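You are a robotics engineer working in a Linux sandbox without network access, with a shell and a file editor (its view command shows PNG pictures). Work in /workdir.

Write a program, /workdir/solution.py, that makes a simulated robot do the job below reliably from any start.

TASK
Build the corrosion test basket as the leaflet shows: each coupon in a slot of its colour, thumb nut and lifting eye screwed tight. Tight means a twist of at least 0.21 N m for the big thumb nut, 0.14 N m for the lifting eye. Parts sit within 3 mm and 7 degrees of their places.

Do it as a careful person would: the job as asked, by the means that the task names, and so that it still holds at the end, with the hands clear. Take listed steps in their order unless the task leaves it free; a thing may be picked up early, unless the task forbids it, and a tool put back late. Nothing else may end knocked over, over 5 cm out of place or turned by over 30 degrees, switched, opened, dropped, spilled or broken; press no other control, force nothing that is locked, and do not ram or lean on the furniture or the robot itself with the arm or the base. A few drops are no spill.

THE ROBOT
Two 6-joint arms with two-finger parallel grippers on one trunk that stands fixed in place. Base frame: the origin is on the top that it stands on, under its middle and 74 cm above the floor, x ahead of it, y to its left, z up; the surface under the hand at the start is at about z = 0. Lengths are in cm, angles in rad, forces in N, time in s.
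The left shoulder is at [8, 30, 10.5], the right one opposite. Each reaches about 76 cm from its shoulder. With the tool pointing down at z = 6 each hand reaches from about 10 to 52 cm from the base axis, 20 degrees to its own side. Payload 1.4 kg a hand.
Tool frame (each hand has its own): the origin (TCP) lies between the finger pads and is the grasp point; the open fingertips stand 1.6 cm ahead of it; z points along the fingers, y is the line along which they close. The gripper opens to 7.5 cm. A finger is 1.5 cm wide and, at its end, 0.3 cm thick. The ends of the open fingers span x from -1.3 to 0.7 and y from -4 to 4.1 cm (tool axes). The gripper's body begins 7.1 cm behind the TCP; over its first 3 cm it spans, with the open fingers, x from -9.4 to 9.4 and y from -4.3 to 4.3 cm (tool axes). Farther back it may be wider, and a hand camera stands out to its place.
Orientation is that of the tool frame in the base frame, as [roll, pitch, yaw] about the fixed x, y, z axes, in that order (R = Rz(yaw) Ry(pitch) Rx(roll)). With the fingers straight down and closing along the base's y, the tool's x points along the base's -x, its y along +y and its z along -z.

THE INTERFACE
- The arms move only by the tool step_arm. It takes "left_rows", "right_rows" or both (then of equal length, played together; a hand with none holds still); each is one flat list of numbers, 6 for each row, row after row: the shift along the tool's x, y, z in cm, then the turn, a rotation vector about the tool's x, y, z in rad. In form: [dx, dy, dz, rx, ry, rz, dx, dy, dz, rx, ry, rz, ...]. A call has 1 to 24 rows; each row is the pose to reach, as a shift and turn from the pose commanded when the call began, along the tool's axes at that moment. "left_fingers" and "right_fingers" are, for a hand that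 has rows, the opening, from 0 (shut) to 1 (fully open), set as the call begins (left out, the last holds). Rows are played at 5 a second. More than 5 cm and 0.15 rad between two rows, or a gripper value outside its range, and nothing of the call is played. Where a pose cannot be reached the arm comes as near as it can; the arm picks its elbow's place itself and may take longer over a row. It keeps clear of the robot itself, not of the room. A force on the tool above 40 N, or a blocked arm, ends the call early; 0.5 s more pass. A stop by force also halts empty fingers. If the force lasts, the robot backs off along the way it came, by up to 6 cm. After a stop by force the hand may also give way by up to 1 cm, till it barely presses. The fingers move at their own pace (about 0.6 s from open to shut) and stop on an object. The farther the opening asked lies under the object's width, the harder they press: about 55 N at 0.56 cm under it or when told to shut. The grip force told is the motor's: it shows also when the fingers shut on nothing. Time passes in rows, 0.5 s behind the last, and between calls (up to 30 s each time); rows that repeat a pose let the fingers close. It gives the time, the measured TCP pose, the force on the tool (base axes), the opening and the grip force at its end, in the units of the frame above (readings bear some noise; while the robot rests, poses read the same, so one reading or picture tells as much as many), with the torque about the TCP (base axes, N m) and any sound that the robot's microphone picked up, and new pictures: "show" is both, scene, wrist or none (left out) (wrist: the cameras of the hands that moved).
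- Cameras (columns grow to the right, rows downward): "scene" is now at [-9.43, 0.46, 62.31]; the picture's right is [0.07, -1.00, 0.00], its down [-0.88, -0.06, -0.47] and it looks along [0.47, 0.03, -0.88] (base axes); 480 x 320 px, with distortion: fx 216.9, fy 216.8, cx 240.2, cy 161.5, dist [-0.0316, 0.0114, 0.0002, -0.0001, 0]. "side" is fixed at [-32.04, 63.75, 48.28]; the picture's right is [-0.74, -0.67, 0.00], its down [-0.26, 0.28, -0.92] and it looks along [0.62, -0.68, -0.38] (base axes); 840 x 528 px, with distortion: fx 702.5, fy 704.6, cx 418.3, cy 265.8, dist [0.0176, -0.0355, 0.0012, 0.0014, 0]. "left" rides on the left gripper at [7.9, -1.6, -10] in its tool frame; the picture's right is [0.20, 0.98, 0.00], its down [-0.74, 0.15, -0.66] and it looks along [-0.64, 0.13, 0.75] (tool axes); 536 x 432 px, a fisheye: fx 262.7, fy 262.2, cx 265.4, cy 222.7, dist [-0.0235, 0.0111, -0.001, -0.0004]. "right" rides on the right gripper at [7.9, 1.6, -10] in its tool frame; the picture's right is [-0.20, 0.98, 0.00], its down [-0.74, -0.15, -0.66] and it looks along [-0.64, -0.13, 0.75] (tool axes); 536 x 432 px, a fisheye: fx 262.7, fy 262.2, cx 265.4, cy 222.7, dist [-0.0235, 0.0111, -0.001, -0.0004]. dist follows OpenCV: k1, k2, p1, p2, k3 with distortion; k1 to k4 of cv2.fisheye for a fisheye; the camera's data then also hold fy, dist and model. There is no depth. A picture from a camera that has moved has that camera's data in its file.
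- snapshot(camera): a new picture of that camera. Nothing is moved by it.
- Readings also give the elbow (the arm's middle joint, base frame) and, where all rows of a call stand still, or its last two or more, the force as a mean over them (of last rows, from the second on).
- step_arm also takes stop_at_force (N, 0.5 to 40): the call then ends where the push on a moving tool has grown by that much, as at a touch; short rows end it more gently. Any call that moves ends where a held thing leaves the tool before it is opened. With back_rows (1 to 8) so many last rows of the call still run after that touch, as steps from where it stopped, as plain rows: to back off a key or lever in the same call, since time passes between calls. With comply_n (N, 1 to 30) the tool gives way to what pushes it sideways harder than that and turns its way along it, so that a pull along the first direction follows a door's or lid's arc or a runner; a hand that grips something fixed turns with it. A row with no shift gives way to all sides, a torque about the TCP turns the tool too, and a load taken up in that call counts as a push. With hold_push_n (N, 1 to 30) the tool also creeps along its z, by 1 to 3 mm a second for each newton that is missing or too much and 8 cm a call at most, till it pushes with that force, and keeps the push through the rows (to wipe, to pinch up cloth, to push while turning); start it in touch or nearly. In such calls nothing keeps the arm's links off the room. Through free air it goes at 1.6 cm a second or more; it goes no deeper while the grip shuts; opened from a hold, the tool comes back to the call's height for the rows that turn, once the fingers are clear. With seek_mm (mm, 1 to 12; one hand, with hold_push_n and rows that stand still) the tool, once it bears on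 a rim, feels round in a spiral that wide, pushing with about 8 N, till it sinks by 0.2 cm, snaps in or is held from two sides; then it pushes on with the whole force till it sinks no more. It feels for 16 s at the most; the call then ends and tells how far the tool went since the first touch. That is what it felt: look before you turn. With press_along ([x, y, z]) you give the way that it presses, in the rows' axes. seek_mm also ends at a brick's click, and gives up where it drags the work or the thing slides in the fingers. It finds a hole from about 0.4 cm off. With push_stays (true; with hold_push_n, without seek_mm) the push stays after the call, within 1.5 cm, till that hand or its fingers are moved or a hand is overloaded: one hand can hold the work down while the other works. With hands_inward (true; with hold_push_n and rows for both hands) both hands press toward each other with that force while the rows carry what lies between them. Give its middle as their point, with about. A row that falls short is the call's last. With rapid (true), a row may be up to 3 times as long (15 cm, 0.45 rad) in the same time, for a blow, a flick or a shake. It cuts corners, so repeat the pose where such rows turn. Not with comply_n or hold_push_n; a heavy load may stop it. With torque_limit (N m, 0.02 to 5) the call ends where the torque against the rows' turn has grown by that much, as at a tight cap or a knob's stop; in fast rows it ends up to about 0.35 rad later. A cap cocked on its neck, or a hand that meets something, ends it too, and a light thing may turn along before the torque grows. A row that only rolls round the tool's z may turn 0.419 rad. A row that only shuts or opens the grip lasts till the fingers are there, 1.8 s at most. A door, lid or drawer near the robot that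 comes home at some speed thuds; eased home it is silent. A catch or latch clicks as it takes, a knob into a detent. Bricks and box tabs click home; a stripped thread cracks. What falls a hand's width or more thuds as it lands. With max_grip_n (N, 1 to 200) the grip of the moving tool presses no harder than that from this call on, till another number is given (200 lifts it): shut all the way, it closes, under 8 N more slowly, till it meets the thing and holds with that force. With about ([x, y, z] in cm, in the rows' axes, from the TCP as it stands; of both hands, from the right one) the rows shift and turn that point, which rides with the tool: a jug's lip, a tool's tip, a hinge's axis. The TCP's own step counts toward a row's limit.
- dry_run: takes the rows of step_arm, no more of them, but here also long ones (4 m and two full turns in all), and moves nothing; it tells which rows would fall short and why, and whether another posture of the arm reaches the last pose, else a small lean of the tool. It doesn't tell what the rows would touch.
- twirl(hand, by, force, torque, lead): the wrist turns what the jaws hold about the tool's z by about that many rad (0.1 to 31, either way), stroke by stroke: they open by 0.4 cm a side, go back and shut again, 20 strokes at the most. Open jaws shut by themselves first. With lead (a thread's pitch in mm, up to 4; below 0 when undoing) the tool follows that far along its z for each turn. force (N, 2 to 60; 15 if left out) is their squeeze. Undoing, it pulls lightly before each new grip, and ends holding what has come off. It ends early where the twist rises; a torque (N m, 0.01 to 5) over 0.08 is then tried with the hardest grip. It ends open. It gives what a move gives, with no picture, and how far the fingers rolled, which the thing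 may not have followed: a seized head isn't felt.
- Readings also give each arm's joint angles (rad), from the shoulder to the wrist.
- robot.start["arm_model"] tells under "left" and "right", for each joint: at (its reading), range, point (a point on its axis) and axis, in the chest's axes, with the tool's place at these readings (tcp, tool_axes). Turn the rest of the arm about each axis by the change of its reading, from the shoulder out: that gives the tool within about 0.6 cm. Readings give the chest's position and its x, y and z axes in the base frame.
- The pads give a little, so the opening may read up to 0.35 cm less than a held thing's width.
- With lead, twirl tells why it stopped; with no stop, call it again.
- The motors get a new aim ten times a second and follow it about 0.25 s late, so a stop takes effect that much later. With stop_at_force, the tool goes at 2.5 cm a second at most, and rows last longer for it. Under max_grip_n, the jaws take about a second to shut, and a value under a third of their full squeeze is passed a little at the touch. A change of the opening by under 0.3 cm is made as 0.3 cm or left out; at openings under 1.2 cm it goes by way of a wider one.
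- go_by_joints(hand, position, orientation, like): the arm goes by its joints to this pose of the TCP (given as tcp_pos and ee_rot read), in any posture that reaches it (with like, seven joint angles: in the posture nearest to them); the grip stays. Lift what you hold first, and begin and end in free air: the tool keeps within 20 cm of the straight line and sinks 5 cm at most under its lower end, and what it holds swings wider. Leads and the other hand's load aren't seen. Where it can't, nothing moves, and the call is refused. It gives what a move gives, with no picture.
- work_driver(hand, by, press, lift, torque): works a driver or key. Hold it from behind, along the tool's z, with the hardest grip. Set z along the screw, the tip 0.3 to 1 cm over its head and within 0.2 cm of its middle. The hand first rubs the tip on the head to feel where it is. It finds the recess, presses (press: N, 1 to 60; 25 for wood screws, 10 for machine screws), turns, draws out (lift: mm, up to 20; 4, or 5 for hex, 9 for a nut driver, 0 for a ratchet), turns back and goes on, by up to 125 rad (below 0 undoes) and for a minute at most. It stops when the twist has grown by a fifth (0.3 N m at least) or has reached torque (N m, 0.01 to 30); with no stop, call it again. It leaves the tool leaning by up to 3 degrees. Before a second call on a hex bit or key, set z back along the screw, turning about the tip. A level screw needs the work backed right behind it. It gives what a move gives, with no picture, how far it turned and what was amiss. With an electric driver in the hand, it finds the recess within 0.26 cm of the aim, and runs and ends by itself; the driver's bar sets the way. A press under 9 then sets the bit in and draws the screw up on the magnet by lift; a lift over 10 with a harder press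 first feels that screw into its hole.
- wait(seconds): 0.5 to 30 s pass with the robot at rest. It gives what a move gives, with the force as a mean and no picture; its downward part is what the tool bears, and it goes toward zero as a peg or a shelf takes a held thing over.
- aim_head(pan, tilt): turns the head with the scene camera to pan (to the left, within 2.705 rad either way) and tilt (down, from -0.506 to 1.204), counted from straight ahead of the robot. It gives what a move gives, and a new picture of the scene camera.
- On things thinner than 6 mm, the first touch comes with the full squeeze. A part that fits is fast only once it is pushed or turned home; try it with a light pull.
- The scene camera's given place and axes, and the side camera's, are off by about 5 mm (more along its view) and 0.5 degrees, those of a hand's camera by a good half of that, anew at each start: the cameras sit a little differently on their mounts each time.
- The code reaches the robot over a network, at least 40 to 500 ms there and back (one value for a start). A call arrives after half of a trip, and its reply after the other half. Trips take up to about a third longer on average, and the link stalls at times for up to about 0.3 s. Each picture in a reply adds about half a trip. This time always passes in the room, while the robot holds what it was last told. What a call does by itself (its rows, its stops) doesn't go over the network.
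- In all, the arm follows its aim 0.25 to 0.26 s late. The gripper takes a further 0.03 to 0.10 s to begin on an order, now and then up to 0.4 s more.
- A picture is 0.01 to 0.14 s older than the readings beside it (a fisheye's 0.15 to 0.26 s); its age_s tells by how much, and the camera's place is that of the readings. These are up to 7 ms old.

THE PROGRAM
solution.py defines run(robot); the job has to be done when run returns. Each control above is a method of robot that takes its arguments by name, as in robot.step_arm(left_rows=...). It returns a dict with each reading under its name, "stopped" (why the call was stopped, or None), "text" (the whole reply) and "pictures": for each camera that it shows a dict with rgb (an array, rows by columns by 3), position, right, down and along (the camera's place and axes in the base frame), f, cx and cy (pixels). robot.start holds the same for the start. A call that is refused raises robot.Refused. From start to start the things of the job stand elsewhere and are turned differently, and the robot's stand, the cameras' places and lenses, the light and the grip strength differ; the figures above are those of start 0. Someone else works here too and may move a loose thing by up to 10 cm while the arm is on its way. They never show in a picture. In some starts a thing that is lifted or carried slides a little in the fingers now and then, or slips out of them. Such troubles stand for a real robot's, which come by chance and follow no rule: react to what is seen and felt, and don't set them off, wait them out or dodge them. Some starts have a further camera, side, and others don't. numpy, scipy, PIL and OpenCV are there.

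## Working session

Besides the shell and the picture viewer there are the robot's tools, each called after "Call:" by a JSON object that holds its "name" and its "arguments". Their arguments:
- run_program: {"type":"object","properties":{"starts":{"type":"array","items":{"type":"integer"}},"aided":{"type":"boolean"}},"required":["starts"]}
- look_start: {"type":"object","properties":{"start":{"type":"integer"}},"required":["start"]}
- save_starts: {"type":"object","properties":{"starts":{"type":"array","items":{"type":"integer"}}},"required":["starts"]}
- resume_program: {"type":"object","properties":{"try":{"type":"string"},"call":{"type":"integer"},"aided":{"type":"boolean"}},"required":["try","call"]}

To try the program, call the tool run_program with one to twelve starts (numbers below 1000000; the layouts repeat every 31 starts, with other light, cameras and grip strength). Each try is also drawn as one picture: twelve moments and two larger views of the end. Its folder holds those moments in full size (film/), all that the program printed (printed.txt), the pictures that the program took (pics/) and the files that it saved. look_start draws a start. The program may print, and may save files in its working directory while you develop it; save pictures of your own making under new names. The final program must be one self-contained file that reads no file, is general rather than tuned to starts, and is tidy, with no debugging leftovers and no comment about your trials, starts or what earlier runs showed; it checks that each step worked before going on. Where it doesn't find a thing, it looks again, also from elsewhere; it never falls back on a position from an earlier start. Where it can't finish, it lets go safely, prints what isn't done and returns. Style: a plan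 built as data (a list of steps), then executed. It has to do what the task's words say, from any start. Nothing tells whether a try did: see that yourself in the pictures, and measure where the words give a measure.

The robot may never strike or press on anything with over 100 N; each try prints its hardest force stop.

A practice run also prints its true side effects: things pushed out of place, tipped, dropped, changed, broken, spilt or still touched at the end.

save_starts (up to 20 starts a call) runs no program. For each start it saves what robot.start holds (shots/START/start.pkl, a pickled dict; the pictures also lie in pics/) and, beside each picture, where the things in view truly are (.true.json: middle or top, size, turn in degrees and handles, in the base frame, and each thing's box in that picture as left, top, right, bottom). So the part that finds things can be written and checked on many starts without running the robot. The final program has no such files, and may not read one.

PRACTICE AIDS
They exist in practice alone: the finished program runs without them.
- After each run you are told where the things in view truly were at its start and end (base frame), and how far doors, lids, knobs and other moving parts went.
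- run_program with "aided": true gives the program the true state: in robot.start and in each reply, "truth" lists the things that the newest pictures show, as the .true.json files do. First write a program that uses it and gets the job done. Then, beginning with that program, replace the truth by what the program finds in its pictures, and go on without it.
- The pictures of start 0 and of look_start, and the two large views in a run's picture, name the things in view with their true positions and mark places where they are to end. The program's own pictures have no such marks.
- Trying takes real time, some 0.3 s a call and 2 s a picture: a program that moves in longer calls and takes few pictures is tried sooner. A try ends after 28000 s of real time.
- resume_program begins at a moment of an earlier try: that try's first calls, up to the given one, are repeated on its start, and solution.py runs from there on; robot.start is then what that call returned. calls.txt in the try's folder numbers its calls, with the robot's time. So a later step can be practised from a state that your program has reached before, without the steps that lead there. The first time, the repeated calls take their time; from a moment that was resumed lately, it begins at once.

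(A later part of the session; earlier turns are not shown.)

```bash
cd /workdir; for s in 243; do grep -n "DROP\|drop\|TROUBLE\|Trouble\|inspect\|find" runs/048_start$s/log.txt | cut -c1-220 | tail -60; done
```

```text
645:[ 403  837.8] .=inspect None guard rod 1 est [42.51  3.36  2.3 ] yaw 0.0 tilt 90.0 TRUE [41.1, -3.7, 4.5] z0 0.4 yaw -90.0 tilt 0
646:[ 403  837.8] .inspect guard rod 1 [33.93 12.4 ]
649:[ 407  846.7] ..=find [[28.   10.42  1.5 ],0.06] 
650:[ 407  846.7] .=inspect None guard rod 1 est [33.93 16.45  2.  ] yaw 0.0 tilt 90.0 TRUE [36.0, -0.7, 5.9] z0 1.8 yaw -88.0 tilt 0
651:[ 407  846.7] .inspect guard rod 1 [34.73 64.96]
654:[ 412  858.8] ..=find [[29.56 54.61  1.1 ],0.99] 
667:[ 417  864.9] .=inspect [left,] guard rod 1 est [30.1  56.56  1.04] yaw 159.2 tilt 78.0 TRUE [36.0, -0.7, 5.9] z0 1.8 yaw -88.0 tilt 0
677:[ 420  871.1] TROUBLE no grip suits the guard rod 1
687:[ 426  884.3] ....inspect guard rod 1 [35.24 65.36]
690:[ 430  892.6] .....=find [[25.83 58.73  0.5 ],0.54] 
699:[ 432  896.0] ....=inspect [left,] guard rod 1 est [23.37 61.25  0.64] yaw 178.8 tilt 90.0 TRUE [36.0, -0.7, 5.9] z0 1.8 yaw -88.0 tilt 0
700:[ 432  896.0] TROUBLE no grip suits the guard rod 1
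710:[ 438  909.0] ....inspect guard rod 1 [35.1 65.3]
713:[ 442  917.5] .....=find [[27.4  57.85  0.61],0.57] 
727:[ 448  924.6] ....=inspect None guard rod 1 est [27.4  57.85  0.61] yaw 141.3 tilt 77.5 TRUE [36.0, -0.7, 5.9] z0 1.8 yaw -88.0 tilt 0
728:[ 448  924.6] ....inspect guard rod 1 [33.93 12.4 ]
731:[ 452  933.7] .....=find [[28.92  9.46  1.13],0.09] 
732:[ 452  933.7] ....=inspect None guard rod 1 est [33.93 16.45  2.  ] yaw 0.0 tilt 90.0 TRUE [36.0, -0.7, 5.9] z0 1.8 yaw -88.0 tilt 0
733:[ 452  933.7] ....inspect guard rod 1 [42.54 -0.71]
736:[ 456  940.9] .....=find [[41.12 -4.14  0.41],-0.00] 
737:[ 456  940.9] ....=inspect None guard rod 1 est [42.54  3.34  2.3 ] yaw 0.0 tilt 90.0 TRUE [41.1, -3.7, 4.5] z0 0.4 yaw -90.0 tilt 0
738:[ 456  940.9] ....inspect guard rod 1 [23.45 65.3 ]
741:[ 461  955.6] .....=find [[26.79 55.64  0.5 ],0.96] 
745:[ 461  955.6] ....=inspect [left,] guard rod 1 est [26.83 61.97  0.54] yaw -2.5 tilt 90.0 TRUE [36.0, -0.7, 5.9] z0 1.8 yaw -88.0 tilt 0
746:[ 461  955.6] TROUBLE no grip suits the guard rod 1
756:[ 467  969.2] ....inspect guard rod 1 [35.2 65.2]
759:[ 471  977.9] .....=find [[28.02 55.13  0.61],0.56] 
772:[ 476  984.5] ....=inspect [left,] guard rod 1 est [29.57 55.64  0.66] yaw 153.6 tilt 74.7 TRUE [36.0, -0.7, 5.9] z0 1.8 yaw -88.0 tilt 0
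773:[ 476  984.5] TROUBLE no grip suits the guard rod 1
778:[ 482  997.8] .inspect guard rod 1 [35.34 65.2 ]
781:[ 487 1008.0] ..=find [[27.61 55.46  0.56],0.57] 
794:[ 493 1015.3] .=inspect None guard rod 1 est [27.61 55.46  0.56] yaw 148.3 tilt 79.4 TRUE [36.0, -0.7, 5.9] z0 1.8 yaw -88.0 tilt 0
795:[ 493 1015.3] .inspect guard rod 1 [33.68 12.59]
798:[ 497 1024.5] ..=find [[26.35  5.03  1.41],0.09] 
799:[ 497 1024.5] .=inspect None guard rod 1 est [33.68 16.64  2.  ] yaw 0.0 tilt 90.0 TRUE [36.0, -0.7, 5.9] z0 1.8 yaw -88.0 tilt 0
800:[ 497 1024.5] .inspect guard rod 1 [42.54 -0.71]
803:[ 501 1032.7] ..=find [[41.12 -4.24  0.55],-0.00] 
804:[ 501 1032.7] .=inspect None guard rod 1 est [42.54  3.34  2.3 ] yaw 0.0 tilt 90.0 TRUE [41.1, -3.7, 4.5] z0 0.4 yaw -90.0 tilt 0
805:[ 501 1032.7] .inspect guard rod 1 [31.3  59.14]
808:[ 506 1043.9] ..=find [[28.84 62.44  0.  ],0.10] 
809:[ 506 1043.9] .=inspect None guard rod 1 est [31.3  63.19  0.5 ] yaw 0.0 tilt 90.0 TRUE [36.0, -0.7, 5.9] z0 1.8 yaw -88.0 tilt 0
812:[ 510 1056.9] .inspect guard rod 1 [42.5   8.72]
816:[ 517 1079.4] ..=find [[51.7   8.36  0.  ],0.35] 
828:[ 523 1085.0] .=inspect None guard rod 1 est [51.7   8.36  0.  ] yaw -123.2 tilt 0.0 TRUE [45.3, -3.7, 4.5] z0 0.4 yaw -90.0 tilt 0
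829:[ 523 1085.0] .inspect guard rod 1 [54.18  5.5 ]
832:[ 527 1090.7] ..=find [[54.77 11.18  0.5 ],0.00] 
833:[ 527 1090.7] .=inspect None guard rod 1 est [54.18  9.55  0.5 ] yaw 0.0 tilt 90.0 TRUE [45.3, -3.7, 4.5] z0 0.4 yaw -90.0 tilt 0
836:[ 532 1107.7] .inspect guard rod 1 [29.03 49.46]
840:[ 538 1123.8] ..=find [[28.82 55.44  0.  ],0.48] 
843:[ 538 1123.8] .=inspect [left,] guard rod 1 est [29.55 53.18  0.01] yaw 46.2 tilt 0.0 TRUE [36.0, -0.7, 5.9] z0 1.8 yaw -88.0 tilt 0
852:[ 541 1133.2] TROUBLE no grip suits the guard rod 1
863:[ 546 1143.8] TROUBLE no grip suits the guard rod 1
874:[ 551 1154.4] TROUBLE no grip suits the guard rod 1
892:    raise Trouble(f"no grip suits the {thing.name}")
893:<run_path>.Trouble: no grip suits the guard rod 1
981:[ 608 1269.9] TROUBLE simulated slip
1261:[ 821 1635.8] TROUBLE simulated slip
1266:[ 827 1648.4] ..inspect eye [ 26.79 -11.57]
1269:[ 832 1660.7] ...=find [[ 27.95 -12.28   1.41],0.63] 
1272:[ 832 1660.7] ..=inspect [right,] eye est [ 28.08 -12.34   1.17] yaw -100.6 tilt 103.0 TRUE [25.7, -11.7, 0.9] z0 -0.8 yaw 81.0 tilt 104
```

```bash
cd /workdir; sed -n 590,650p runs/048_start243/log.txt | cut -c1-230; ls runs/048_start243/pics | sed -n 1,400p | tr '\n' ' '; sed -n 1,80p dev/harness.py
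```

```text
[ 375  778.2] ...=see False right guard rod 1 est [48.67 16.17  6.07] yaw 46.7 tilt 130.5 TRUE [45.3, -3.7, 4.5] z0 0.4 yaw -90.0 tilt 0
[ 375  778.2] ...look_at guard rod 1 [left,right]
[ 375  778.2] ....=route [[ 0.8   0.35  1.06  0.66 -0.41 -0.56],[-1.49 -0.1   0.96  1.26 -0.    0.  ],[-1.5   0.    1.35  1.3   0.    0.  ]] right to [  8.14 -61.77  24.88] lean 28
[ 377  790.1] ....=route [[-0.33  0.52  1.09  1.19 -0.01 -0.01]] left to [47.05 15.43 14.71] lean 20
[ 380  796.7]   fit163 sight_rack share 0.82 n 81 moved [-0.08  0.12  0.18  0.13 -0.05 -0.11]
[ 380  796.7]   fit164 spot_guardrod1 share 0.47 n 19 moved [-0.47 -0.53  0.02  0.02 -0.   -2.83]
[ 380  796.7]   fit165 spot_guardrod1 share 0.40 n 16 moved [-0.33 -0.34  0.01  0.02  0.   -5.77]
[ 380  796.7] ....=see True left guard rod 1 est [49.32 14.43  6.09] yaw 37.9 tilt 130.5 TRUE [45.3, -3.7, 4.5] z0 0.4 yaw -90.0 tilt 0
[ 380  796.7] ..=inspect [left,] guard rod 1 est [49.32 14.43  6.09] yaw 37.9 tilt 130.5 TRUE [45.3, -3.7, 4.5] z0 0.4 yaw -90.0 tilt 0
[ 380  796.7] fit <fit guard rod 1>
[ 380  796.7] .fetch <fit guard rod 1>
[ 380  796.7] ..review
[ 381  796.7] ...locate guard rod 1
[ 381  796.7] ....look_at guard rod 1 [left,right]
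[ 381  796.7] .....=route [[-0.37  0.61  1.1   1.09 -0.01 -0.  ]] left to [48.67 13.02 10.97] lean 20
[ 383  798.7]   fit166 sight_rack share 0.86 n 74 moved [-0.06  0.16  0.16 -0.07 -0.05 -0.05]
[ 383  798.7]   fit167 spot_guardrod1 share 0.47 n 19 moved [-0.16 -0.14  0.02  0.03 -0.    0.2 ]
[ 383  798.7]   fit168 spot_guardrod1 share 0.38 n 15 moved [-0.52 -0.51  0.01 -0.   -0.    0.42]
[ 383  798.7] .....=see True left guard rod 1 est [49.05 14.3   6.09] yaw 44.1 tilt 130.5 TRUE [45.3, -3.7, 4.5] z0 0.4 yaw -90.0 tilt 0
[ 383  798.7] ..locate guard rod 1
[ 383  798.7] ...look_at guard rod 1 [left,right]
[ 383  798.7] ....=route [[-0.37  0.61  1.11  1.09 -0.01 -0.  ]] left to [48.65 13.1  10.97] lean 20
[ 385  804.2]   fit169 sight_rack share 0.81 n 69 moved [-0.05  0.06  0.14 -0.05  0.02  0.03]
[ 385  804.2]   fit170 spot_guardrod1 share 0.40 n 16 moved [-0.64 -0.61  0.02  0.01 -0.    0.37]
[ 385  804.2]   fit171 spot_guardrod1 share 0.38 n 15 moved [-0.45 -0.34  0.01  0.01  0.   -5.14]
[ 385  804.2] ....=see True left guard rod 1 est [49.   14.45  6.09] yaw 44.5 tilt 130.5 TRUE [45.3, -3.7, 4.5] z0 0.4 yaw -90.0 tilt 0
[ 385  804.2] TROUBLE no grip suits the guard rod 1
[ 385  804.2] recover <fit guard rod 1>
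[ 386  805.7] .=fingers None tcp [48.78 13.03 11.27] lean 20 gap 7.48 F [ 0.1  0.  -0.5] lag [ 1 -4  6 -3  1 -2]
[ 387  807.7] fit <fit guard rod 1>
[ 387  807.7] .fetch <fit guard rod 1>
[ 387  807.7] ..review
[ 388  807.7] ...locate guard rod 1
[ 388  807.7] ....look_at guard rod 1 [left,right]
[ 388  807.7] .....=route [[-0.37  0.6   1.12  1.09 -0.01 -0.  ]] left to [48.61 13.26 10.97] lean 20
[ 390  809.8]   fit172 sight_rack share 0.89 n 77 moved [-0.16  0.33  0.36 -0.01 -0.09  0.02]
[ 390  809.8]   fit173 spot_guardrod1 share 0.47 n 19 moved [-0.26 -0.28  0.01  0.01 -0.    0.53]
[ 390  809.8]   fit174 spot_guardrod1 share 0.40 n 16 moved [-0.45 -0.38  0.01  0.    0.   -5.35]
[ 390  809.8] .....=see True left guard rod 1 est [48.99 14.5   6.08] yaw 45.0 tilt 130.5 TRUE [45.3, -3.7, 4.5] z0 0.4 yaw -90.0 tilt 0
[ 390  809.8] ..locate guard rod 1
[ 390  809.8] ...look_at guard rod 1 [left,right]
[ 390  809.8] ....=route [[-0.37  0.6   1.12  1.09 -0.01 -0.  ]] left to [48.62 13.32 10.96] lean 20
[ 392  815.2]   fit175 sight_rack share 0.88 n 75 moved [-0.05  0.15  0.2  -0.07 -0.07  0.04]
[ 392  815.2]   fit176 spot_guardrod1 share 0.45 n 18 moved [-0.59 -0.43  0.02  0.03 -0.    3.13]
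[ 392  815.2]   fit177 spot_guardrod1 share 0.42 n 17 moved [-0.23 -0.19  0.03  0.04  0.   -5.77]
[ 392  815.2] ....=see True left guard rod 1 est [48.99 14.53  6.09] yaw 45.1 tilt 130.5 TRUE [45.3, -3.7, 4.5] z0 0.4 yaw -90.0 tilt 0
[ 392  815.2] TROUBLE no grip suits the guard rod 1
[ 392  815.2] recover <fit guard rod 1>
[ 393  816.6] .=fingers None tcp [48.65 13.21 10.86] lean 20 gap 7.48 F [-0.9  0.9  0. ] lag [  3 -12   5  -6  -1  -3]
[ 394  818.6] hunt guard rod 1
[ 394  818.6] .=route [[ 1.5  -0.    1.35  1.3  -0.   -0.  ]] left to [ 7.92 61.79 24.9 ] lean 28
[ 398  826.9] .inspect guard rod 1 [42.51 -0.69]
[ 398  826.9] ..=route [[-0.69  0.51  1.15  1.14 -0.01 -0.01]] left to [39.37  1.95 13.58] lean 20
[ 401  835.1] ..=route [[-0.48  0.19  1.76  0.65 -0.46 -0.61]] left to [39.88  6.56 11.49] lean 40
[ 403  837.8] ..=find [[45.27 -4.17  0.58],-0.00] 
[ 403  837.8] .=inspect None guard rod 1 est [42.51  3.36  2.3 ] yaw 0.0 tilt 90.0 TRUE [41.1, -3.7, 4.5] z0 0.4 yaw -90.0 tilt 0
[ 403  837.8] .inspect guard rod 1 [33.93 12.4 ]
[ 403  837.8] ..=route [[-0.56  0.17  1.58  1.25  0.08  0.52]] left to [31.85 12.48 13.82] lean 10
[ 405  843.1] ..=route [[-0.41  0.03  1.76  1.15 -0.29 -0.9 ]] left to [33.02 16.4  13.28] lean 20
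[ 407  846.7] ..=find [[28.   10.42  1.5 ],0.06] 
[ 407  846.7] .=inspect None guard rod 1 est [33.93 16.45  2.  ] yaw 0.0 tilt 90.0 TRUE [36.0, -0.7, 5.9] z0 1.8 yaw -88.0 tilt 0
000_left.json 000_left.png 000_right.json 000_right.png 000_scene.json 000_scene.png 000_side.json 000_side.png 001_left.json 001_left.png 005_right.json 005_right.png 009_scene.json 009_scene.png 010_scene.json 010_scene.png 014_right.json 014_right.png 021_left.json 021_left.png 023_left.json 023_left.png 026_left.json 026_left.png 028_left.json 028_left.png 031_left.json 031_left.png 038_right.json 038_right.png 041_right.json 041_right.png 043_right.json 043_right.png 044_scene.json 044_scene.png 052_left.json 052_left.png 059_left.json 059_left.png 067_left.json 067_left.png 068_scene.json 068_scene.png 070_left.json 070_left.png 076_left.json 076_left.png 092_left.json 092_left.png 093_scene.json 093_scene.png 098_left.json 098_left.png 111_scene.json 111_scene.png 112_scene.json 112_scene.png 115_left.json 115_left.png 117_left.json 117_left.png 118_scene.json 118_scene.png 120_left.json 120_left.png 128_left.json 128_left.png 135_left.json 135_left.png 136_scene.json 136_scene.png 138_left.json 138_left.png 145_left.json 145_left.png 157_left.json 157_left.png 158_scene.json 158_scene.png 161_left.json 161_left.png 167_left.json 167_left.png 176_left.json 176_left.png 177_scene.json 177_scene.png 179_left.json 179_left.png 185_left.json 185_left.png 196_left.json 196_left.png 197_scene.json 197_scene.png 199_left.json 199_left.png 212_scene.json 212_scene.png 213_scene.json 213_scene.png 216_left.json 216_left.png 222_right.json 222_right.png 223_scene.json 223_scene.png 228_left.json 228_left.png 235_left.json 235_left.png 241_left.json 241_left.png 242_scene.json 242_scene.png 247_right.json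 247_right.png 256_right.json 256_right.png 266_scene.json 266_scene.png 272_left.json 272_left.png 279_left.json 279_left.png 287_left.json 287_left.png 288_scene.json 288_scene.png 290_left.json 290_left.png 295_left.json 295_left.png 306_left.json 306_left.png 307_scene.json 307_scene.png 309_left.json 309_left.png 314_left.json 314_left.png 323_left.json 323_left.png 324_scene.json 324_scene.png 329_right.json 329_right.png 335_right.json 335_right.png 344_right.json 344_right.png 357_right.json 357_right.png 358_scene.json 358_scene.png 364_left.json 364_left.png 377_scene.json 377_scene.png 378_scene.json 378_scene.png 381_left.json 381_left.png 383_left.json 383_left.png 385_left.json 385_left.png 387_left.json 387_left.png 390_left.json 390_left.png 392_left.json 392_left.png 394_left.json 394_left.png 395_scene.json 395_scene.png 398_left.json 398_left.png 400_left.json 400_left.png 405_right.json 405_right.png 407_right.json 407_right.png 409_right.json 409_right.png 411_right.json 411_right.png 414_right.json 414_right.png 419_left.json 419_left.png 420_scene.json 420_scene.png 422_left.json 422_left.png 424_left.json 424_left.png 427_scene.json 427_scene.png 429_left.json 429_left.png 431_left.json 431_left.png 436_scene.json 436_scene.png 437_scene.json 437_scene.png 440_left.json 440_left.png 442_left.json 442_left.png 444_left.json 444_left.png 446_left.json 446_left.png 449_left.json 449_left.png 451_left.json 451_left.png 453_left.json 453_left.png 454_scene.json 454_scene.png 456_left.json 456_left.png 457_scene.json 457_scene.png 459_left.json 459_left.png 462_scene.json 462_scene.png 464_scene.json 464_scene.png 465_scene.json 465_scene.png 467_left.json 467_left.png 469_left.json 469_left.png 471_left.json 471_left.png 474_scene.json 474_scene.png 476_scene.json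 476_scene.png 477_scene.json 477_scene.png 479_left.json 479_left.png 481_left.json 481_left.png 483_left.json 483_left.png 484_scene.json 484_scene.png 486_left.json 486_left.png 487_scene.json 487_scene.png 489_left.json 489_left.png 491_left.json 491_left.png 493_left.json 493_left.png 495_left.json 495_left.png 498_left.json 498_left.png 500_left.json 500_left.png 503_scene.json 503_scene.png 505_scene.json 505_scene.png 506_scene.json 506_scene.png 508_left.json 508_left.png 510_left.json 510_left.png 512_left.json 512_left.png 513_scene.json 513_scene.png 515_left.json 515_left.png 520_scene.json 520_scene.png 521_scene.json 521_scene.png 524_left.json 524_left.png 526_left.json 526_left.png 528_left.json 528_left.png 529_scene.json 529_scene.png 531_left.json 531_left.png 532_scene.json 532_scene.png 534_left.json 534_left.png 536_left.json 536_left.png 538_left.json 538_left.png 540_left.json 540_left.png 543_left.json 543_left.png 545_left.json 545_left.png 549_right.json 549_right.png 551_right.json 551_right.png 557_left.json 557_left.png 559_left.json 559_left.png 560_scene.json 560_scene.png 562_left.json 562_left.png 563_scene.json 563_scene.png 565_left.json 565_left.png 567_left.json 567_left.png 572_right.json 572_right.png 576_left.json 576_left.png 578_left.json 578_left.png 579_scene.json 579_scene.png 581_left.json 581_left.png 584_scene.json 584_scene.png 586_left.json 586_left.png 589_scene.json 589_scene.png 591_left.json 591_left.png 592_scene.json 592_scene.png 596_right.json 596_right.png 604_right.json 604_right.png 614_right.json 614_right.png 615_scene.json 615_scene.png 617_right.json 617_right.png 624_right.json 624_right.png 634_right.json 634_right.png 635_scene.json 635_scene.png 641_left.json 641_left.png 652_left.json 652_left.png 653_scene.json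 653_scene.png 655_left.json 655_left.png 656_scene.json 656_scene.png 659_scene.json 659_scene.png 660_scene.json 660_scene.png 663_left.json 663_left.png 664_scene.json 664_scene.png 666_left.json 666_left.png 671_left.json 671_left.png 682_left.json 682_left.png 683_scene.json 683_scene.png 685_left.json 685_left.png 

# ======== development harness (not part of the final program) ========
import os, pickle, time, traceback, sys
from PIL import Image
np.set_printoptions(precision=2, suppress=True, linewidth=170)
class Dev:
    calls = 0; t = 0; truth = {}; n = 0; logf = None; reply = None
def log(*a):
    if Dev.logf is None: Dev.logf = open('log.txt', 'w')
    print(f'[{Dev.calls:4d} {Dev.t:6.1f}]', *a, file=Dev.logf, flush=True)
def tw(T): return twist(T) * [1, 1, 1, 57.3, 57.3, 57.3]
class Wrapped:
    def __init__(s, robot): s.r = robot; s.start = robot.start; s.Refused = robot.Refused; s.note(robot.start)
    def note(s, r):
        Dev.t = r.get('time_s', Dev.t); Dev.reply = r
        for t in r.get('truth') or []: Dev.truth.setdefault(t['name'], []); 
        if r.get('truth'):
            for n in {t['name'] for t in r['truth']}: Dev.truth[n] = [t for t in r['truth'] if t['name'] == n]
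    def __getattr__(s, name):
        def call(**kw):
            r = getattr(s.r, name)(**kw); Dev.calls += 1; s.note(r)
            extra = [l for l in r['text'].split('\n') if not any(l.startswith(p) for p in ('time_s', 'left_', 'right_', 'chest', 'head', 'left joints', 'right joints', 'pictures', 'truth'))]
            if r.get('stopped') or (extra and name != 'snapshot'): log('  !', name, r.get('stopped'), '|', ' / '.join(extra)[:500])
            return r
        return call
_fit = fit
def fit(view, model, guess, spread, screens=(), *a, **k):
    f = _fit(view, model, guess, spread, screens, *a, **k)
    who = sys._getframe(1); label = who.f_code.co_name + '_' + str(who.f_locals.get('name') or getattr(who.f_locals.get('thing'), 'name', '')).replace(' ', '')
    Dev.n += 1
    log(f'  fit{Dev.n} {label} share {f.share:.2f} n {f.count} moved', tw(inv(guess) @ f.pose))
    try:
        e = placed(inv(view.pose) @ f.pose, visible_edges(view, model, f.pose, screens))
        uv, _, off, h = find_edges(view, e, 1.5)
        lo = np.maximum(uv.min(0) - 20, 0).astype(int); hi = np.minimum(uv.max(0) + 20, view.rgb.shape[1::-1]).astype(int)
        sc = min(8, 520 / max(hi - lo))
        im = cv2.resize(view.rgb[lo[1]:hi[1], lo[0]:hi[0]].astype(np.uint8), None, fx=sc, fy=sc, interpolation=cv2.INTER_CUBIC)
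        for p, ok in zip(uv, (h > 5) & (abs(off) < .6)):
            q = (p - lo + .5) * sc - .5
            cv2.circle(im, (int(q[0] * 16), int(q[1] * 16)), 18, (0, 255, 0) if ok else (255, 0, 255), -1, cv2.LINE_AA, 4)
        cv2.putText(im, f'{Dev.n} {label}', (3, 14), 0, .5, (255, 255, 0), 1)
        os.makedirs('fits', exist_ok=True); Image.fromarray(im).save(f'fits/{Dev.n:03d}.jpg', quality=88)
    except Exception as ex: log('  no overlay', ex)
    return f
class _P(pickle.Pickler):
    def persistent_id(s, o): return 'robot' if isinstance(o, Wrapped) else None
def dump(obj, path):
    class P(pickle.Pickler):
        def reducer_override(s, o):
            if isinstance(o, type) or type(o).__name__ == 'function':
                if globals().get(o.__name__) is o and o.__module__ == __name__: return (getattr, (_NS, o.__name__))
            return NotImplemented
        def persistent_id(s, o): return 'robot' if isinstance(o, Wrapped) else 'ns' if o is _NS else None
    with open(path, 'wb') as f: P(f).dump((obj, Dev.calls))
def save_state(obj, tag=''):
    os.makedirs('states', exist_ok=True); dump(obj, f'states/{Dev.calls}.pkl'); log('STATE', Dev.calls, tag)
class _NSC:
    def __getattr__(s, n): return globals()[n]
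_NS = _NSC()
def load_state(path, robot):
    class U(pickle.Unpickler):
        def persistent_load(s, pid): return robot if pid == 'robot' else _NS
    obj, Dev.calls = U(open(path, 'rb')).load()
    return obj
TRUE_NAMES = {'foot': 'basket foot', 'carrier': 'slotted carrier', 'keeper': 'keeper disc', 'sleeve': 'spacer sleeve', 'nut': 'big thumb nut', 'eye': 'lifting eye', 'washer': 'thick washer'}
def true_pose(name):
    if name == 'rack':
        w = Dev.truth['thick washer'][0]; yaw = (w['yaw'] + 90) * DEG
        return at(*w['centre'][:2], 0, yaw) @ at(10.5, 3.2)
    t = Dev.truth[TRUE_NAMES[name]][0]
    return at(*t['centre'][:2], t['foot_top_z'][0], t['yaw'] * DEG)
def truth_line(*names):
    return '; '.join(f"{n} {t['centre']} yaw {t['yaw']} tilt {t['tilt']}" for n in names for t in Dev.truth.get(TRUE_NAMES.get(n, n), []))
```

```bash
cd /workdir; sed -n 560,590p runs/048_start243/log.txt | cut -c1-230; for s in 236 245; do echo == $s; grep -n "SIMULATED\|TROUBLE\|inspect\|=find" runs/048_start$s/log.txt | cut -c1-200 | head -70; done; cat tools/mont.py
```

```text
[ 349  721.4] ...=route [[0.37 0.54 1.57 1.03 1.05 1.56]] left to [38.49 55.46  6.5 ] lean 60
[ 352  731.6] ...=route [[0.54 0.61 1.13 1.06 0.39 0.79]] left to [44.7  57.48 10.89] lean 30
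[ 354  734.8] ...=find [[26.64 58.02  0.2 ],0.57] 
[ 354  734.8]   fit157 spot_guardrod1 share 0.10 n 4 moved [ 0.05  0.07  0.   -0.01  0.    6.16]
[ 354  734.8]   fit158 spot_guardrod1 share 0.10 n 4 moved [-0.58 -0.01 -0.02  0.01 -0.   -4.39]
[ 354  734.8] ...=see False left guard rod 1 est [26.64 58.02  0.2 ] yaw 144.2 tilt 75.8 TRUE [36.0, -0.7, 5.9] z0 1.8 yaw -88.0 tilt 0
[ 354  734.8] ...look_at guard rod 1 [left,right]
[ 354  734.8] ....=route [[0.37 0.43 1.57 0.91 0.85 1.24]] left to [41.2  53.78  8.91] lean 50
[ 356  738.4]   fit159 spot_guardrod1 share 0.30 n 12 moved [-0.14 -0.08 -0.01 -0.01  0.    5.92]
[ 356  738.4]   fit160 spot_guardrod1 share 0.33 n 13 moved [ 0.02 -0.05 -0.   -0.01  0.    5.86]
[ 356  738.4] ....=see False left guard rod 1 est [26.64 58.02  0.2 ] yaw 144.2 tilt 75.8 TRUE [36.0, -0.7, 5.9] z0 1.8 yaw -88.0 tilt 0
[ 357  738.4] ..=inspect None guard rod 1 est [26.64 58.02  0.2 ] yaw 144.2 tilt 75.8 TRUE [36.0, -0.7, 5.9] z0 1.8 yaw -88.0 tilt 0
[ 357  738.4] ..inspect guard rod 1 [34.05  3.71]
[ 357  738.4] ...=route [[-0.7   0.14  1.64  1.04 -0.12 -0.3 ]] left to [31.88  7.19 13.54] lean 20
[ 360  746.0] ...=route [[-0.82  0.17  1.6   1.09  0.18  0.57]] left to [30.05  4.64 13.54] lean 20
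[ 362  748.8] ...=find [[24.51  5.89  4.05],0.03] 
[ 362  748.8] ..=inspect None guard rod 1 est [34.05  7.76  2.26] yaw 0.0 tilt 90.0 TRUE [36.0, -0.7, 5.9] z0 1.8 yaw -88.0 tilt 0
[ 362  748.8] ..=route [[1.5  0.04 1.22 1.39 0.   0.  ],[ 1.5  -0.    1.35  1.3  -0.   -0.  ]] left to [ 7.93 61.79 24.89] lean 28
[ 364  758.8] ..=route [[-1.5   0.05  1.2   1.4   0.   -0.01],[ 0.38 -0.17  1.67  1.1   0.01  0.01],[ 0.38 -0.19  1.77  1.02  0.01  0.01]] right to [ 33.88 -18.56  19.61] lean 32
[ 367  766.2] ..inspect guard rod 1 [42.89  9.2 ]
[ 367  766.2] ...=route [[ 0.93  0.59  1.16  0.97 -0.29 -0.57]] right to [37.15  7.47 10.89] lean 30
[ 369  769.7] ...=route [[ 0.81  0.49  1.33  0.81  0.01 -0.  ]] right to [38.78  4.83 10.89] lean 30
[ 371  772.1] ...=find [[52.  11.6  0. ],-0.09] 
[ 371  772.1] ..=inspect None guard rod 1 est [42.89 13.25  0.5 ] yaw 0.0 tilt 90.0 TRUE [36.0, -0.7, 5.9] z0 1.8 yaw -88.0 tilt 0
[ 371  772.1] ..inspect guard rod 1 [53.77  6.18]
[ 371  772.1] ...=route [[ 0.64  0.8   0.82  1.    0.01 -0.  ]] right to [48.99  2.56 10.89] lean 30
[ 373  775.5] ...=route [[ 0.8   0.66  1.15  0.76 -0.4  -0.56]] right to [46.12  5.22  9.69] lean 40
[ 375  778.2] ...=find [[48.67 16.17  6.07],0.46] 
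[ 375  778.2]   fit161 spot_guardrod1 share 0.28 n 11 moved [-0.05 -0.06 -0.    0.02 -0.   -0.58]
[ 375  778.2]   fit162 spot_guardrod1 share 0.28 n 11 moved [-0.24  0.09 -0.01  0.07  0.   -1.99]
[ 375  778.2] ...=see False right guard rod 1 est [48.67 16.17  6.07] yaw 46.7 tilt 130.5 TRUE [45.3, -3.7, 4.5] z0 0.4 yaw -90.0 tilt 0
== 236
245:[ 149  322.7] SIMULATED SLIP at [ 21.28 -10.37  19.12]
246:[ 149  322.7] TROUBLE simulated slip
251:[ 155  336.7] ..inspect coupon 1 [26.07 -9.11]
255:[ 163  364.2] ...=find [[ 21.17 -12.8    1.92],0.77] 
258:[ 163  364.2] ..=inspect [left,] coupon 1 est [ 21.14 -13.42   1.92] yaw 123.9 tilt 90.0 TRUE [23.7, -10.8, 3.0] z0 1.8 yaw -71.0 tilt 76
476:[ 290  752.4] TROUBLE cannot get hold of the coupon 1
804:[ 488 1114.1] SIMULATED SLIP at [ 41.48 -11.7   15.48]
805:[ 488 1114.1] TROUBLE simulated slip
810:[ 494 1128.3] ..inspect guard rod 3 [13.42 -3.75]
813:[ 499 1140.3] ...=find [[15.55 -7.84  3.3 ],0.12] 
814:[ 499 1140.3] ..=inspect None guard rod 3 est [13.42  0.3   3.8 ] yaw 0.0 tilt 90.0 TRUE [14.1, -6.0, 6.1] z0 2.0 yaw -63.0 tilt 0
815:[ 499 1140.3] ..inspect guard rod 3 [ 41.29 -11.6 ]
818:[ 503 1148.9] ...=find [[ 46.98 -14.66   2.41],0.35] 
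835:[ 512 1170.9] ..=inspect None guard rod 3 est [ 46.98 -14.66   2.41] yaw -142.9 tilt 23.3 TRUE [45.0, -12.8, 5.9] z0 1.8 yaw -92.0 tilt 0
837:[ 514 1173.9] ..inspect guard rod 3 [54.02  4.95]
840:[ 518 1180.4] ...=find [[53.11 14.33  0.37],0.27] 
841:[ 518 1180.4] ..=inspect None guard rod 3 est [54.02  9.    0.5 ] yaw 0.0 tilt 90.0 TRUE [45.0, -12.8, 5.9] z0 1.8 yaw -92.0 tilt 0
843:[ 520 1186.2] ..inspect guard rod 3 [12.36 22.77]
846:[ 524 1193.8] ...=find [[14.68 28.6   0.  ],0.49] 
854:[ 527 1196.8] ..=inspect None guard rod 3 est [14.68 28.6   0.  ] yaw 24.6 tilt 0.0 TRUE [14.1, -6.0, 6.1] z0 2.0 yaw -63.0 tilt 0
855:[ 527 1196.8] ..inspect guard rod 3 [23.31 39.01]
859:[ 535 1218.3] ...=find [[23.58 42.11  0.  ],0.97] 
862:[ 535 1218.3] ..=inspect [left,] guard rod 3 est [24.3  42.25 -0.02] yaw -11.0 tilt 0.0 TRUE [14.1, -6.0, 6.1] z0 2.0 yaw -63.0 tilt 0
871:[ 538 1227.1] TROUBLE no grip suits the guard rod 3
882:[ 543 1238.6] TROUBLE no grip suits the guard rod 3
887:[ 548 1248.0] .inspect guard rod 3 [13.42 -3.75]
890:[ 553 1260.0] ..=find [[15.58 -7.73  3.3 ],0.13] 
891:[ 553 1260.0] .=inspect None guard rod 3 est [13.42  0.3   3.8 ] yaw 0.0 tilt 90.0 TRUE [14.1, -6.0, 6.1] z0 2.0 yaw -63.0 tilt 0
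892:[ 553 1260.0] .inspect guard rod 3 [24.56 41.98]
895:[ 558 1274.0] ..=find [[30.06 41.86  0.5 ],0.36] 
904:[ 560 1278.9] .=inspect [left,] guard rod 3 est [22.36 43.4   0.3 ] yaw 85.1 tilt 90.0 TRUE [14.1, -6.0, 6.1] z0 2.0 yaw -63.0 tilt 0
921:[ 571 1297.5] ....inspect guard rod 3 [13.42 -3.75]
924:[ 576 1309.4] .....=find [[15.61 -7.76  3.3 ],0.12] 
925:[ 576 1309.4] ....=inspect None guard rod 3 est [13.42  0.3   3.8 ] yaw 0.0 tilt 90.0 TRUE [14.1, -6.0, 6.1] z0 2.0 yaw -63.0 tilt 0
926:[ 576 1309.4] ....inspect guard rod 3 [26.4  43.05]
929:[ 581 1323.7] .....=find [[23.23 41.52  0.  ],0.56] 
932:[ 581 1323.7] ....=inspect [left,] guard rod 3 est [24.6  41.94 -0.03] yaw 101.4 tilt 0.0 TRUE [14.1, -6.0, 6.1] z0 2.0 yaw -63.0 tilt 0
933:[ 581 1323.7] TROUBLE no grip suits the guard rod 3
944:[ 586 1337.0] TROUBLE no grip suits the guard rod 3
955:[ 591 1348.5] TROUBLE no grip suits the guard rod 3
966:[ 596 1359.5] TROUBLE no grip suits the guard rod 3
971:[ 601 1369.1] .inspect guard rod 3 [26.05 46.26]
974:[ 606 1379.1] ..=find [[29.81 42.61 -0.41],0.45] 
978:[ 606 1379.1] .=inspect [left,] guard rod 3 est [29.84 44.01 -0.4 ] yaw -175.3 tilt 33.4 TRUE [14.1, -6.0, 6.1] z0 2.0 yaw -63.0 tilt 0
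993:[ 612 1390.0] TROUBLE no grip suits the guard rod 3
1007:[ 621 1407.0] ....inspect guard rod 3 [29.53 47.53]
1010:[ 626 1417.5] .....=find [[30.21 44.2   0.5 ],0.25] 
1011:[ 626 1417.5] ....=inspect None guard rod 3 est [29.53 51.58  0.5 ] yaw 0.0 tilt 90.0 TRUE [14.1, -6.0, 6.1] z0 2.0 yaw -63.0 tilt 0
1014:[ 630 1429.9] ....inspect guard rod 3 [53.87  5.88]
1017:[ 634 1436.3] .....=find [[53.25 17.29  0.5 ],0.23] 
1018:[ 634 1436.3] ....=inspect None guard rod 3 est [53.87  9.93  0.5 ] yaw 0.0 tilt 90.0 TRUE [45.0, -12.8, 5.9] z0 1.8 yaw -92.0 tilt 0
1020:[ 636 1441.5] ....inspect guard rod 3 [28.78 39.75]
1024:[ 643 1458.8] .....=find [[24.13 41.54  0.  ],0.70] 
1027:[ 643 1458.8] ....=inspect [left,] guard rod 3 est [23.95 42.03  0.07] yaw -174.1 tilt 0.0 TRUE [14.1, -6.0, 6.1] z0 2.0 yaw -63.0 tilt 0
1028:[ 643 1458.8] TROUBLE no grip suits the guard rod 3
1040:[ 648 1471.5] TROUBLE no grip suits the guard rod 3
1076:[ 659 1498.3] SIMULATED SLIP at [40.74  2.99  7.79]
1077:[ 659 1498.3] TROUBLE simulated slip
1138:[ 696 1569.5] SIMULATED SLIP at [ 25.31 -13.12  12.79]
1139:[ 696 1569.5] TROUBLE simulated slip
1197:[ 732 1635.5] SIMULATED SLIP at [24.62  2.62 12.08]
1198:[ 732 1635.5] TROUBLE simulated slip
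1203:[ 738 1648.5] ..inspect nut [25.81  8.06]
1206:[ 743 1660.5] ...=find [[26.65  7.33  0.  ],0.79] 
1209:[ 743 1660.5] ..=inspect [left,] nut est [26.64  7.31 -0.09] yaw -148.0 tilt 0.0 TRUE [26.2, 7.1, 0.7] z0 0.0 yaw -90.0 tilt 0
== 245
148:[  84  230.6] SIMULATED SLIP at [25.66  0.29 21.04]
149:[  84  230.6] TROUBLE simulated slip
154:[  91  249.0] ..inspect sleeve [33.78 -8.19]
157:[  96  262.5] ...=find [[32.74 -7.82  1.8 ],0.77] 
160:[  96  262.5] ..=inspect [right,] sleeve est [32.48 -7.82  1.78] yaw 158.2 tilt 0.0 TRUE [31.7, -8.0, 3.8] z0 1.8 yaw 104.0 tilt 180
289:[ 169  438.8] SIMULATED SLIP at [31.08 -1.47 11.83]
290:[ 169  438.8] TROUBLE simulated slip
295:[ 175  454.0] ..inspect coupon 3 [32.33 -4.82]
298:[ 180  468.5] ...=find [[32.29 -0.69  1.  ],0.79] 
301:[ 180  468.5] ..=inspect [right,] coupon 3 est [32.25 -0.58  1.23] yaw 40.4 tilt 90.0 TRUE [32.0, -4.2, 1.0] z0 0.0 yaw -84.0 tilt 90
479:[ 293  756.2] SIMULATED SLIP at [34.07 -5.55 12.72]
480:[ 293  756.2] TROUBLE simulated slip
485:[ 299  771.5] ..inspect guard rod 1 [34.09 -5.59]
488:[ 304  786.1] ...=find [[43.48 -8.91  1.77],-0.01] 
489:[ 304  786.1] ..=inspect None guard rod 1 est [34.09 -1.54  2.27] yaw 0.0 tilt 90.0 TRUE [36.8, -13.2, 5.9] z0 1.8 yaw -91.0 tilt 0
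491:[ 306  791.1] ..inspect guard rod 1 [45.3  -8.55]
494:[ 310  799.0] ...=find [[ 51.56 -12.94   1.77],0.31] 
506:[ 316  807.8] ..=inspect None guard rod 1 est [ 51.56 -12.94   1.77] yaw 136.4 tilt 0.0 TRUE [45.8, -15.5, 4.5] z0 0.4 yaw -86.0 tilt 0
507:[ 316  807.8] ..inspect guard rod 1 [ 55.13 -15.18]
510:[ 320  816.2] ...=find [[ 56.35 -14.59   0.5 ],0.00] 
511:[ 320  816.2] ..=inspect None guard rod 1 est [ 55.13 -11.13   0.5 ] yaw 0.0 tilt 90.0 TRUE [45.8, -15.5, 4.5] z0 0.4 yaw -86.0 tilt 0
513:[ 322  822.4] ..inspect guard rod 1 [ 3.68 16.02]
517:[ 330  853.3] ...=find [[ 3.13 23.49  0.  ],0.00] 
518:[ 330  853.3] ..=inspect None guard rod 1 est [ 3.68 20.07  0.5 ] yaw 0.0 tilt 90.0 TRUE [36.8, -13.2, 5.9] z0 1.8 yaw -91.0 tilt 0
521:[ 335  867.0] ..inspect guard rod 1 [52.02 14.35]
524:[ 339  875.2] ...=find [[53.34  2.37  0.5 ],0.26] 
525:[ 339  875.2] ..=inspect None guard rod 1 est [52.02 18.4   0.5 ] yaw 0.0 tilt 90.0 TRUE [45.8, -15.5, 4.5] z0 0.4 yaw -86.0 tilt 0
526:[ 339  875.2] ..inspect guard rod 1 [ 46.  -22.4]
530:[ 346  898.5] ...=find [[ 52.71 -14.39   0.44],0.30] 
545:[ 352  908.6] ..=inspect None guard rod 1 est [ 52.71 -14.39   0.44] yaw -176.5 tilt 45.4 TRUE [45.8, -15.5, 4.5] z0 0.4 yaw -86.0 tilt 0
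548:[ 357  927.6] ..inspect guard rod 1 [ 44.09 -26.56]
552:[ 364  947.9] ...=find [[ 54.49 -37.63   0.5 ],-0.65] 
553:[ 364  947.9] ..=inspect None guard rod 1 est [ 44.09 -22.51   0.5 ] yaw 0.0 tilt 90.0 TRUE [41.6, -15.9, 4.5] z0 0.4 yaw -86.0 tilt 0
555:[ 366  955.4] ..inspect guard rod 1 [30.51 43.22]
559:[ 373  977.9] ...=find [[29.05 43.02  0.  ],0.37] 
562:[ 373  977.9] ..=inspect [left,] guard rod 1 est [29.08 42.92 -0.  ] yaw -34.7 tilt 0.0 TRUE [36.8, -13.2, 5.9] z0 1.8 yaw -91.0 tilt 0
571:[ 376  988.6] TROUBLE no grip suits the guard rod 1
582:[ 381 1002.7] TROUBLE no grip suits the guard rod 1
587:[ 387 1015.9] .inspect guard rod 1 [30.48 44.56]
590:[ 392 1028.3] ..=find [[22.93 41.78 -0.75],0.29] 
591:[ 392 1028.3] .=inspect None guard rod 1 est [30.48 48.61  0.5 ] yaw 0.0 tilt 90.0 TRUE [36.8, -13.2, 5.9] z0 1.8 yaw -91.0 tilt 0
594:[ 397 1044.2] .inspect guard rod 1 [53.84  7.58]
597:[ 401 1052.6] ..=find [[54.73 10.04  0.5 ],0.00] 
598:[ 401 1052.6] .=inspect None guard rod 1 est [53.84 11.63  0.5 ] yaw 0.0 tilt 90.0 TRUE [45.8, -15.5, 4.5] z0 0.4 yaw -86.0 tilt 0
599:[ 401 1052.6] .inspect guard rod 1 [45.53 -8.22]
602:[ 405 1061.1] ..=find [[ 51.22 -13.26   1.8 ],0.31] 
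610:[ 407 1066.3] .=inspect [right,] guard rod 1 est [ 51.69 -15.58   1.8 ] yaw 27.6 tilt 0.0 TRUE [45.8, -15.5, 4.5] z0 0.4 yaw -86.0 tilt 0
659:[ 425 1102.4] TROUBLE no grip suits the guard rod 1
670:[ 430 1115.6] TROUBLE no grip suits the guard rod 1
693:[ 445 1144.5] ......inspect guard rod 1 [ 54.17 -15.28]
696:[ 450 1161.9] .......=find [[58.88 -8.36  0.5 ],0.00] 
697:[ 450 1161.9] ......=inspect None guard rod 1 est [ 54.17 -11.23   0.5 ] yaw 0.0 tilt 90.0 TRUE [45.8, -15.5, 4.5] z0 0.4 yaw -86.0 tilt 0
699:[ 452 1166.8] ......inspect guard rod 1 [45.23 -8.36]
702:[ 456 1174.6] .......=find [[ 51.49 -12.99   1.8 ],0.32] 
714:[ 462 1183.2] ......=inspect None guard rod 1 est [ 51.49 -12.99   1.8 ] yaw 136.5 tilt 0.0 TRUE [45.8, -15.5, 4.5] z0 0.4 yaw -86.0 tilt 0
716:[ 464 1188.8] ......inspect guard rod 1 [ 63.7  -15.86]
719:[ 468 1199.7] .......=find [[ 63.45 -14.8    0.5 ],0.12] 
720:[ 468 1199.7] ......=inspect None guard rod 1 est [ 63.7  -11.81   0.5 ] yaw 0.0 tilt 90.0 TRUE [45.8, -15.5, 4.5] z0 0.4 yaw -86.0 tilt 0
724:[ 475 1224.2] ......inspect guard rod 1 [ 47.16 -24.2 ]
728:[ 482 1245.5] .......=find [[ 52.56 -15.9    0.  ],-0.04] 
729:[ 482 1245.5] ......=inspect None guard rod 1 est [ 47.16 -20.15   0.5 ] yaw 0.0 tilt 90.0 TRUE [45.8, -15.5, 4.5] z0 0.4 yaw -86.0 tilt 0
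730:[ 482 1245.5] ......inspect guard rod 1 [51.99 13.76]
734:[ 489 1273.0] .......=find [[53.15  1.46  0.5 ],0.23] 
735:[ 489 1273.0] ......=inspect None guard rod 1 est [51.99 17.81  0.5 ] yaw 0.0 tilt 90.0 TRUE [45.8, -15.5, 4.5] z0 0.4 yaw -86.0 tilt 0
737:[ 491 1277.2] ......inspect guard rod 1 [ 67.73 -25.77]
741:[ 498 1298.8] .......=find [[ 76.15 -23.46   0.  ],0.00] 
742:[ 498 1298.8] ......=inspect None guard rod 1 est [ 67.73 -21.72   0.5 ] yaw 0.0 tilt 90.0 TRUE [45.8, -15.5, 4.5] z0 0.4 yaw -86.0 tilt 0
743:[ 498 1298.8] ......inspect guard rod 1 [54.43 -4.74]
746:[ 502 1309.0] .......=find [[53.13  6.59  0.5 ],0.17] 
747:[ 502 1309.0] ......=inspect None guard rod 1 est [54.43 -0.69  0.5 ] yaw 0.0 tilt 90.0 TRUE [45.8, -15.5, 4.5] z0 0.4 yaw -86.0 tilt 0
import sys
from PIL import Image
# usage: mont.py out cols scale x0,y0,x1,y1|- files...
out,cols,sc,box=sys.argv[1],int(sys.argv[2]),float(sys.argv[3]),sys.argv[4]
ims=[Image.open(f).convert('RGB') for f in sys.argv[5:]]
if box!='-': ims=[i.crop(tuple(map(int,box.split(',')))) for i in ims]
ims=[i.resize((int(i.width*sc),int(i.height*sc)),Image.BICUBIC) for i in ims]
w=max(i.width for i in ims);h=max(i.height for i in ims)
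W=Image.new('RGB',(w*cols,h*((len(ims)+cols-1)//cols)))
for k,i in enumerate(ims): W.paste(i,(w*(k%cols),h*(k//cols)))
W.save(out)
```

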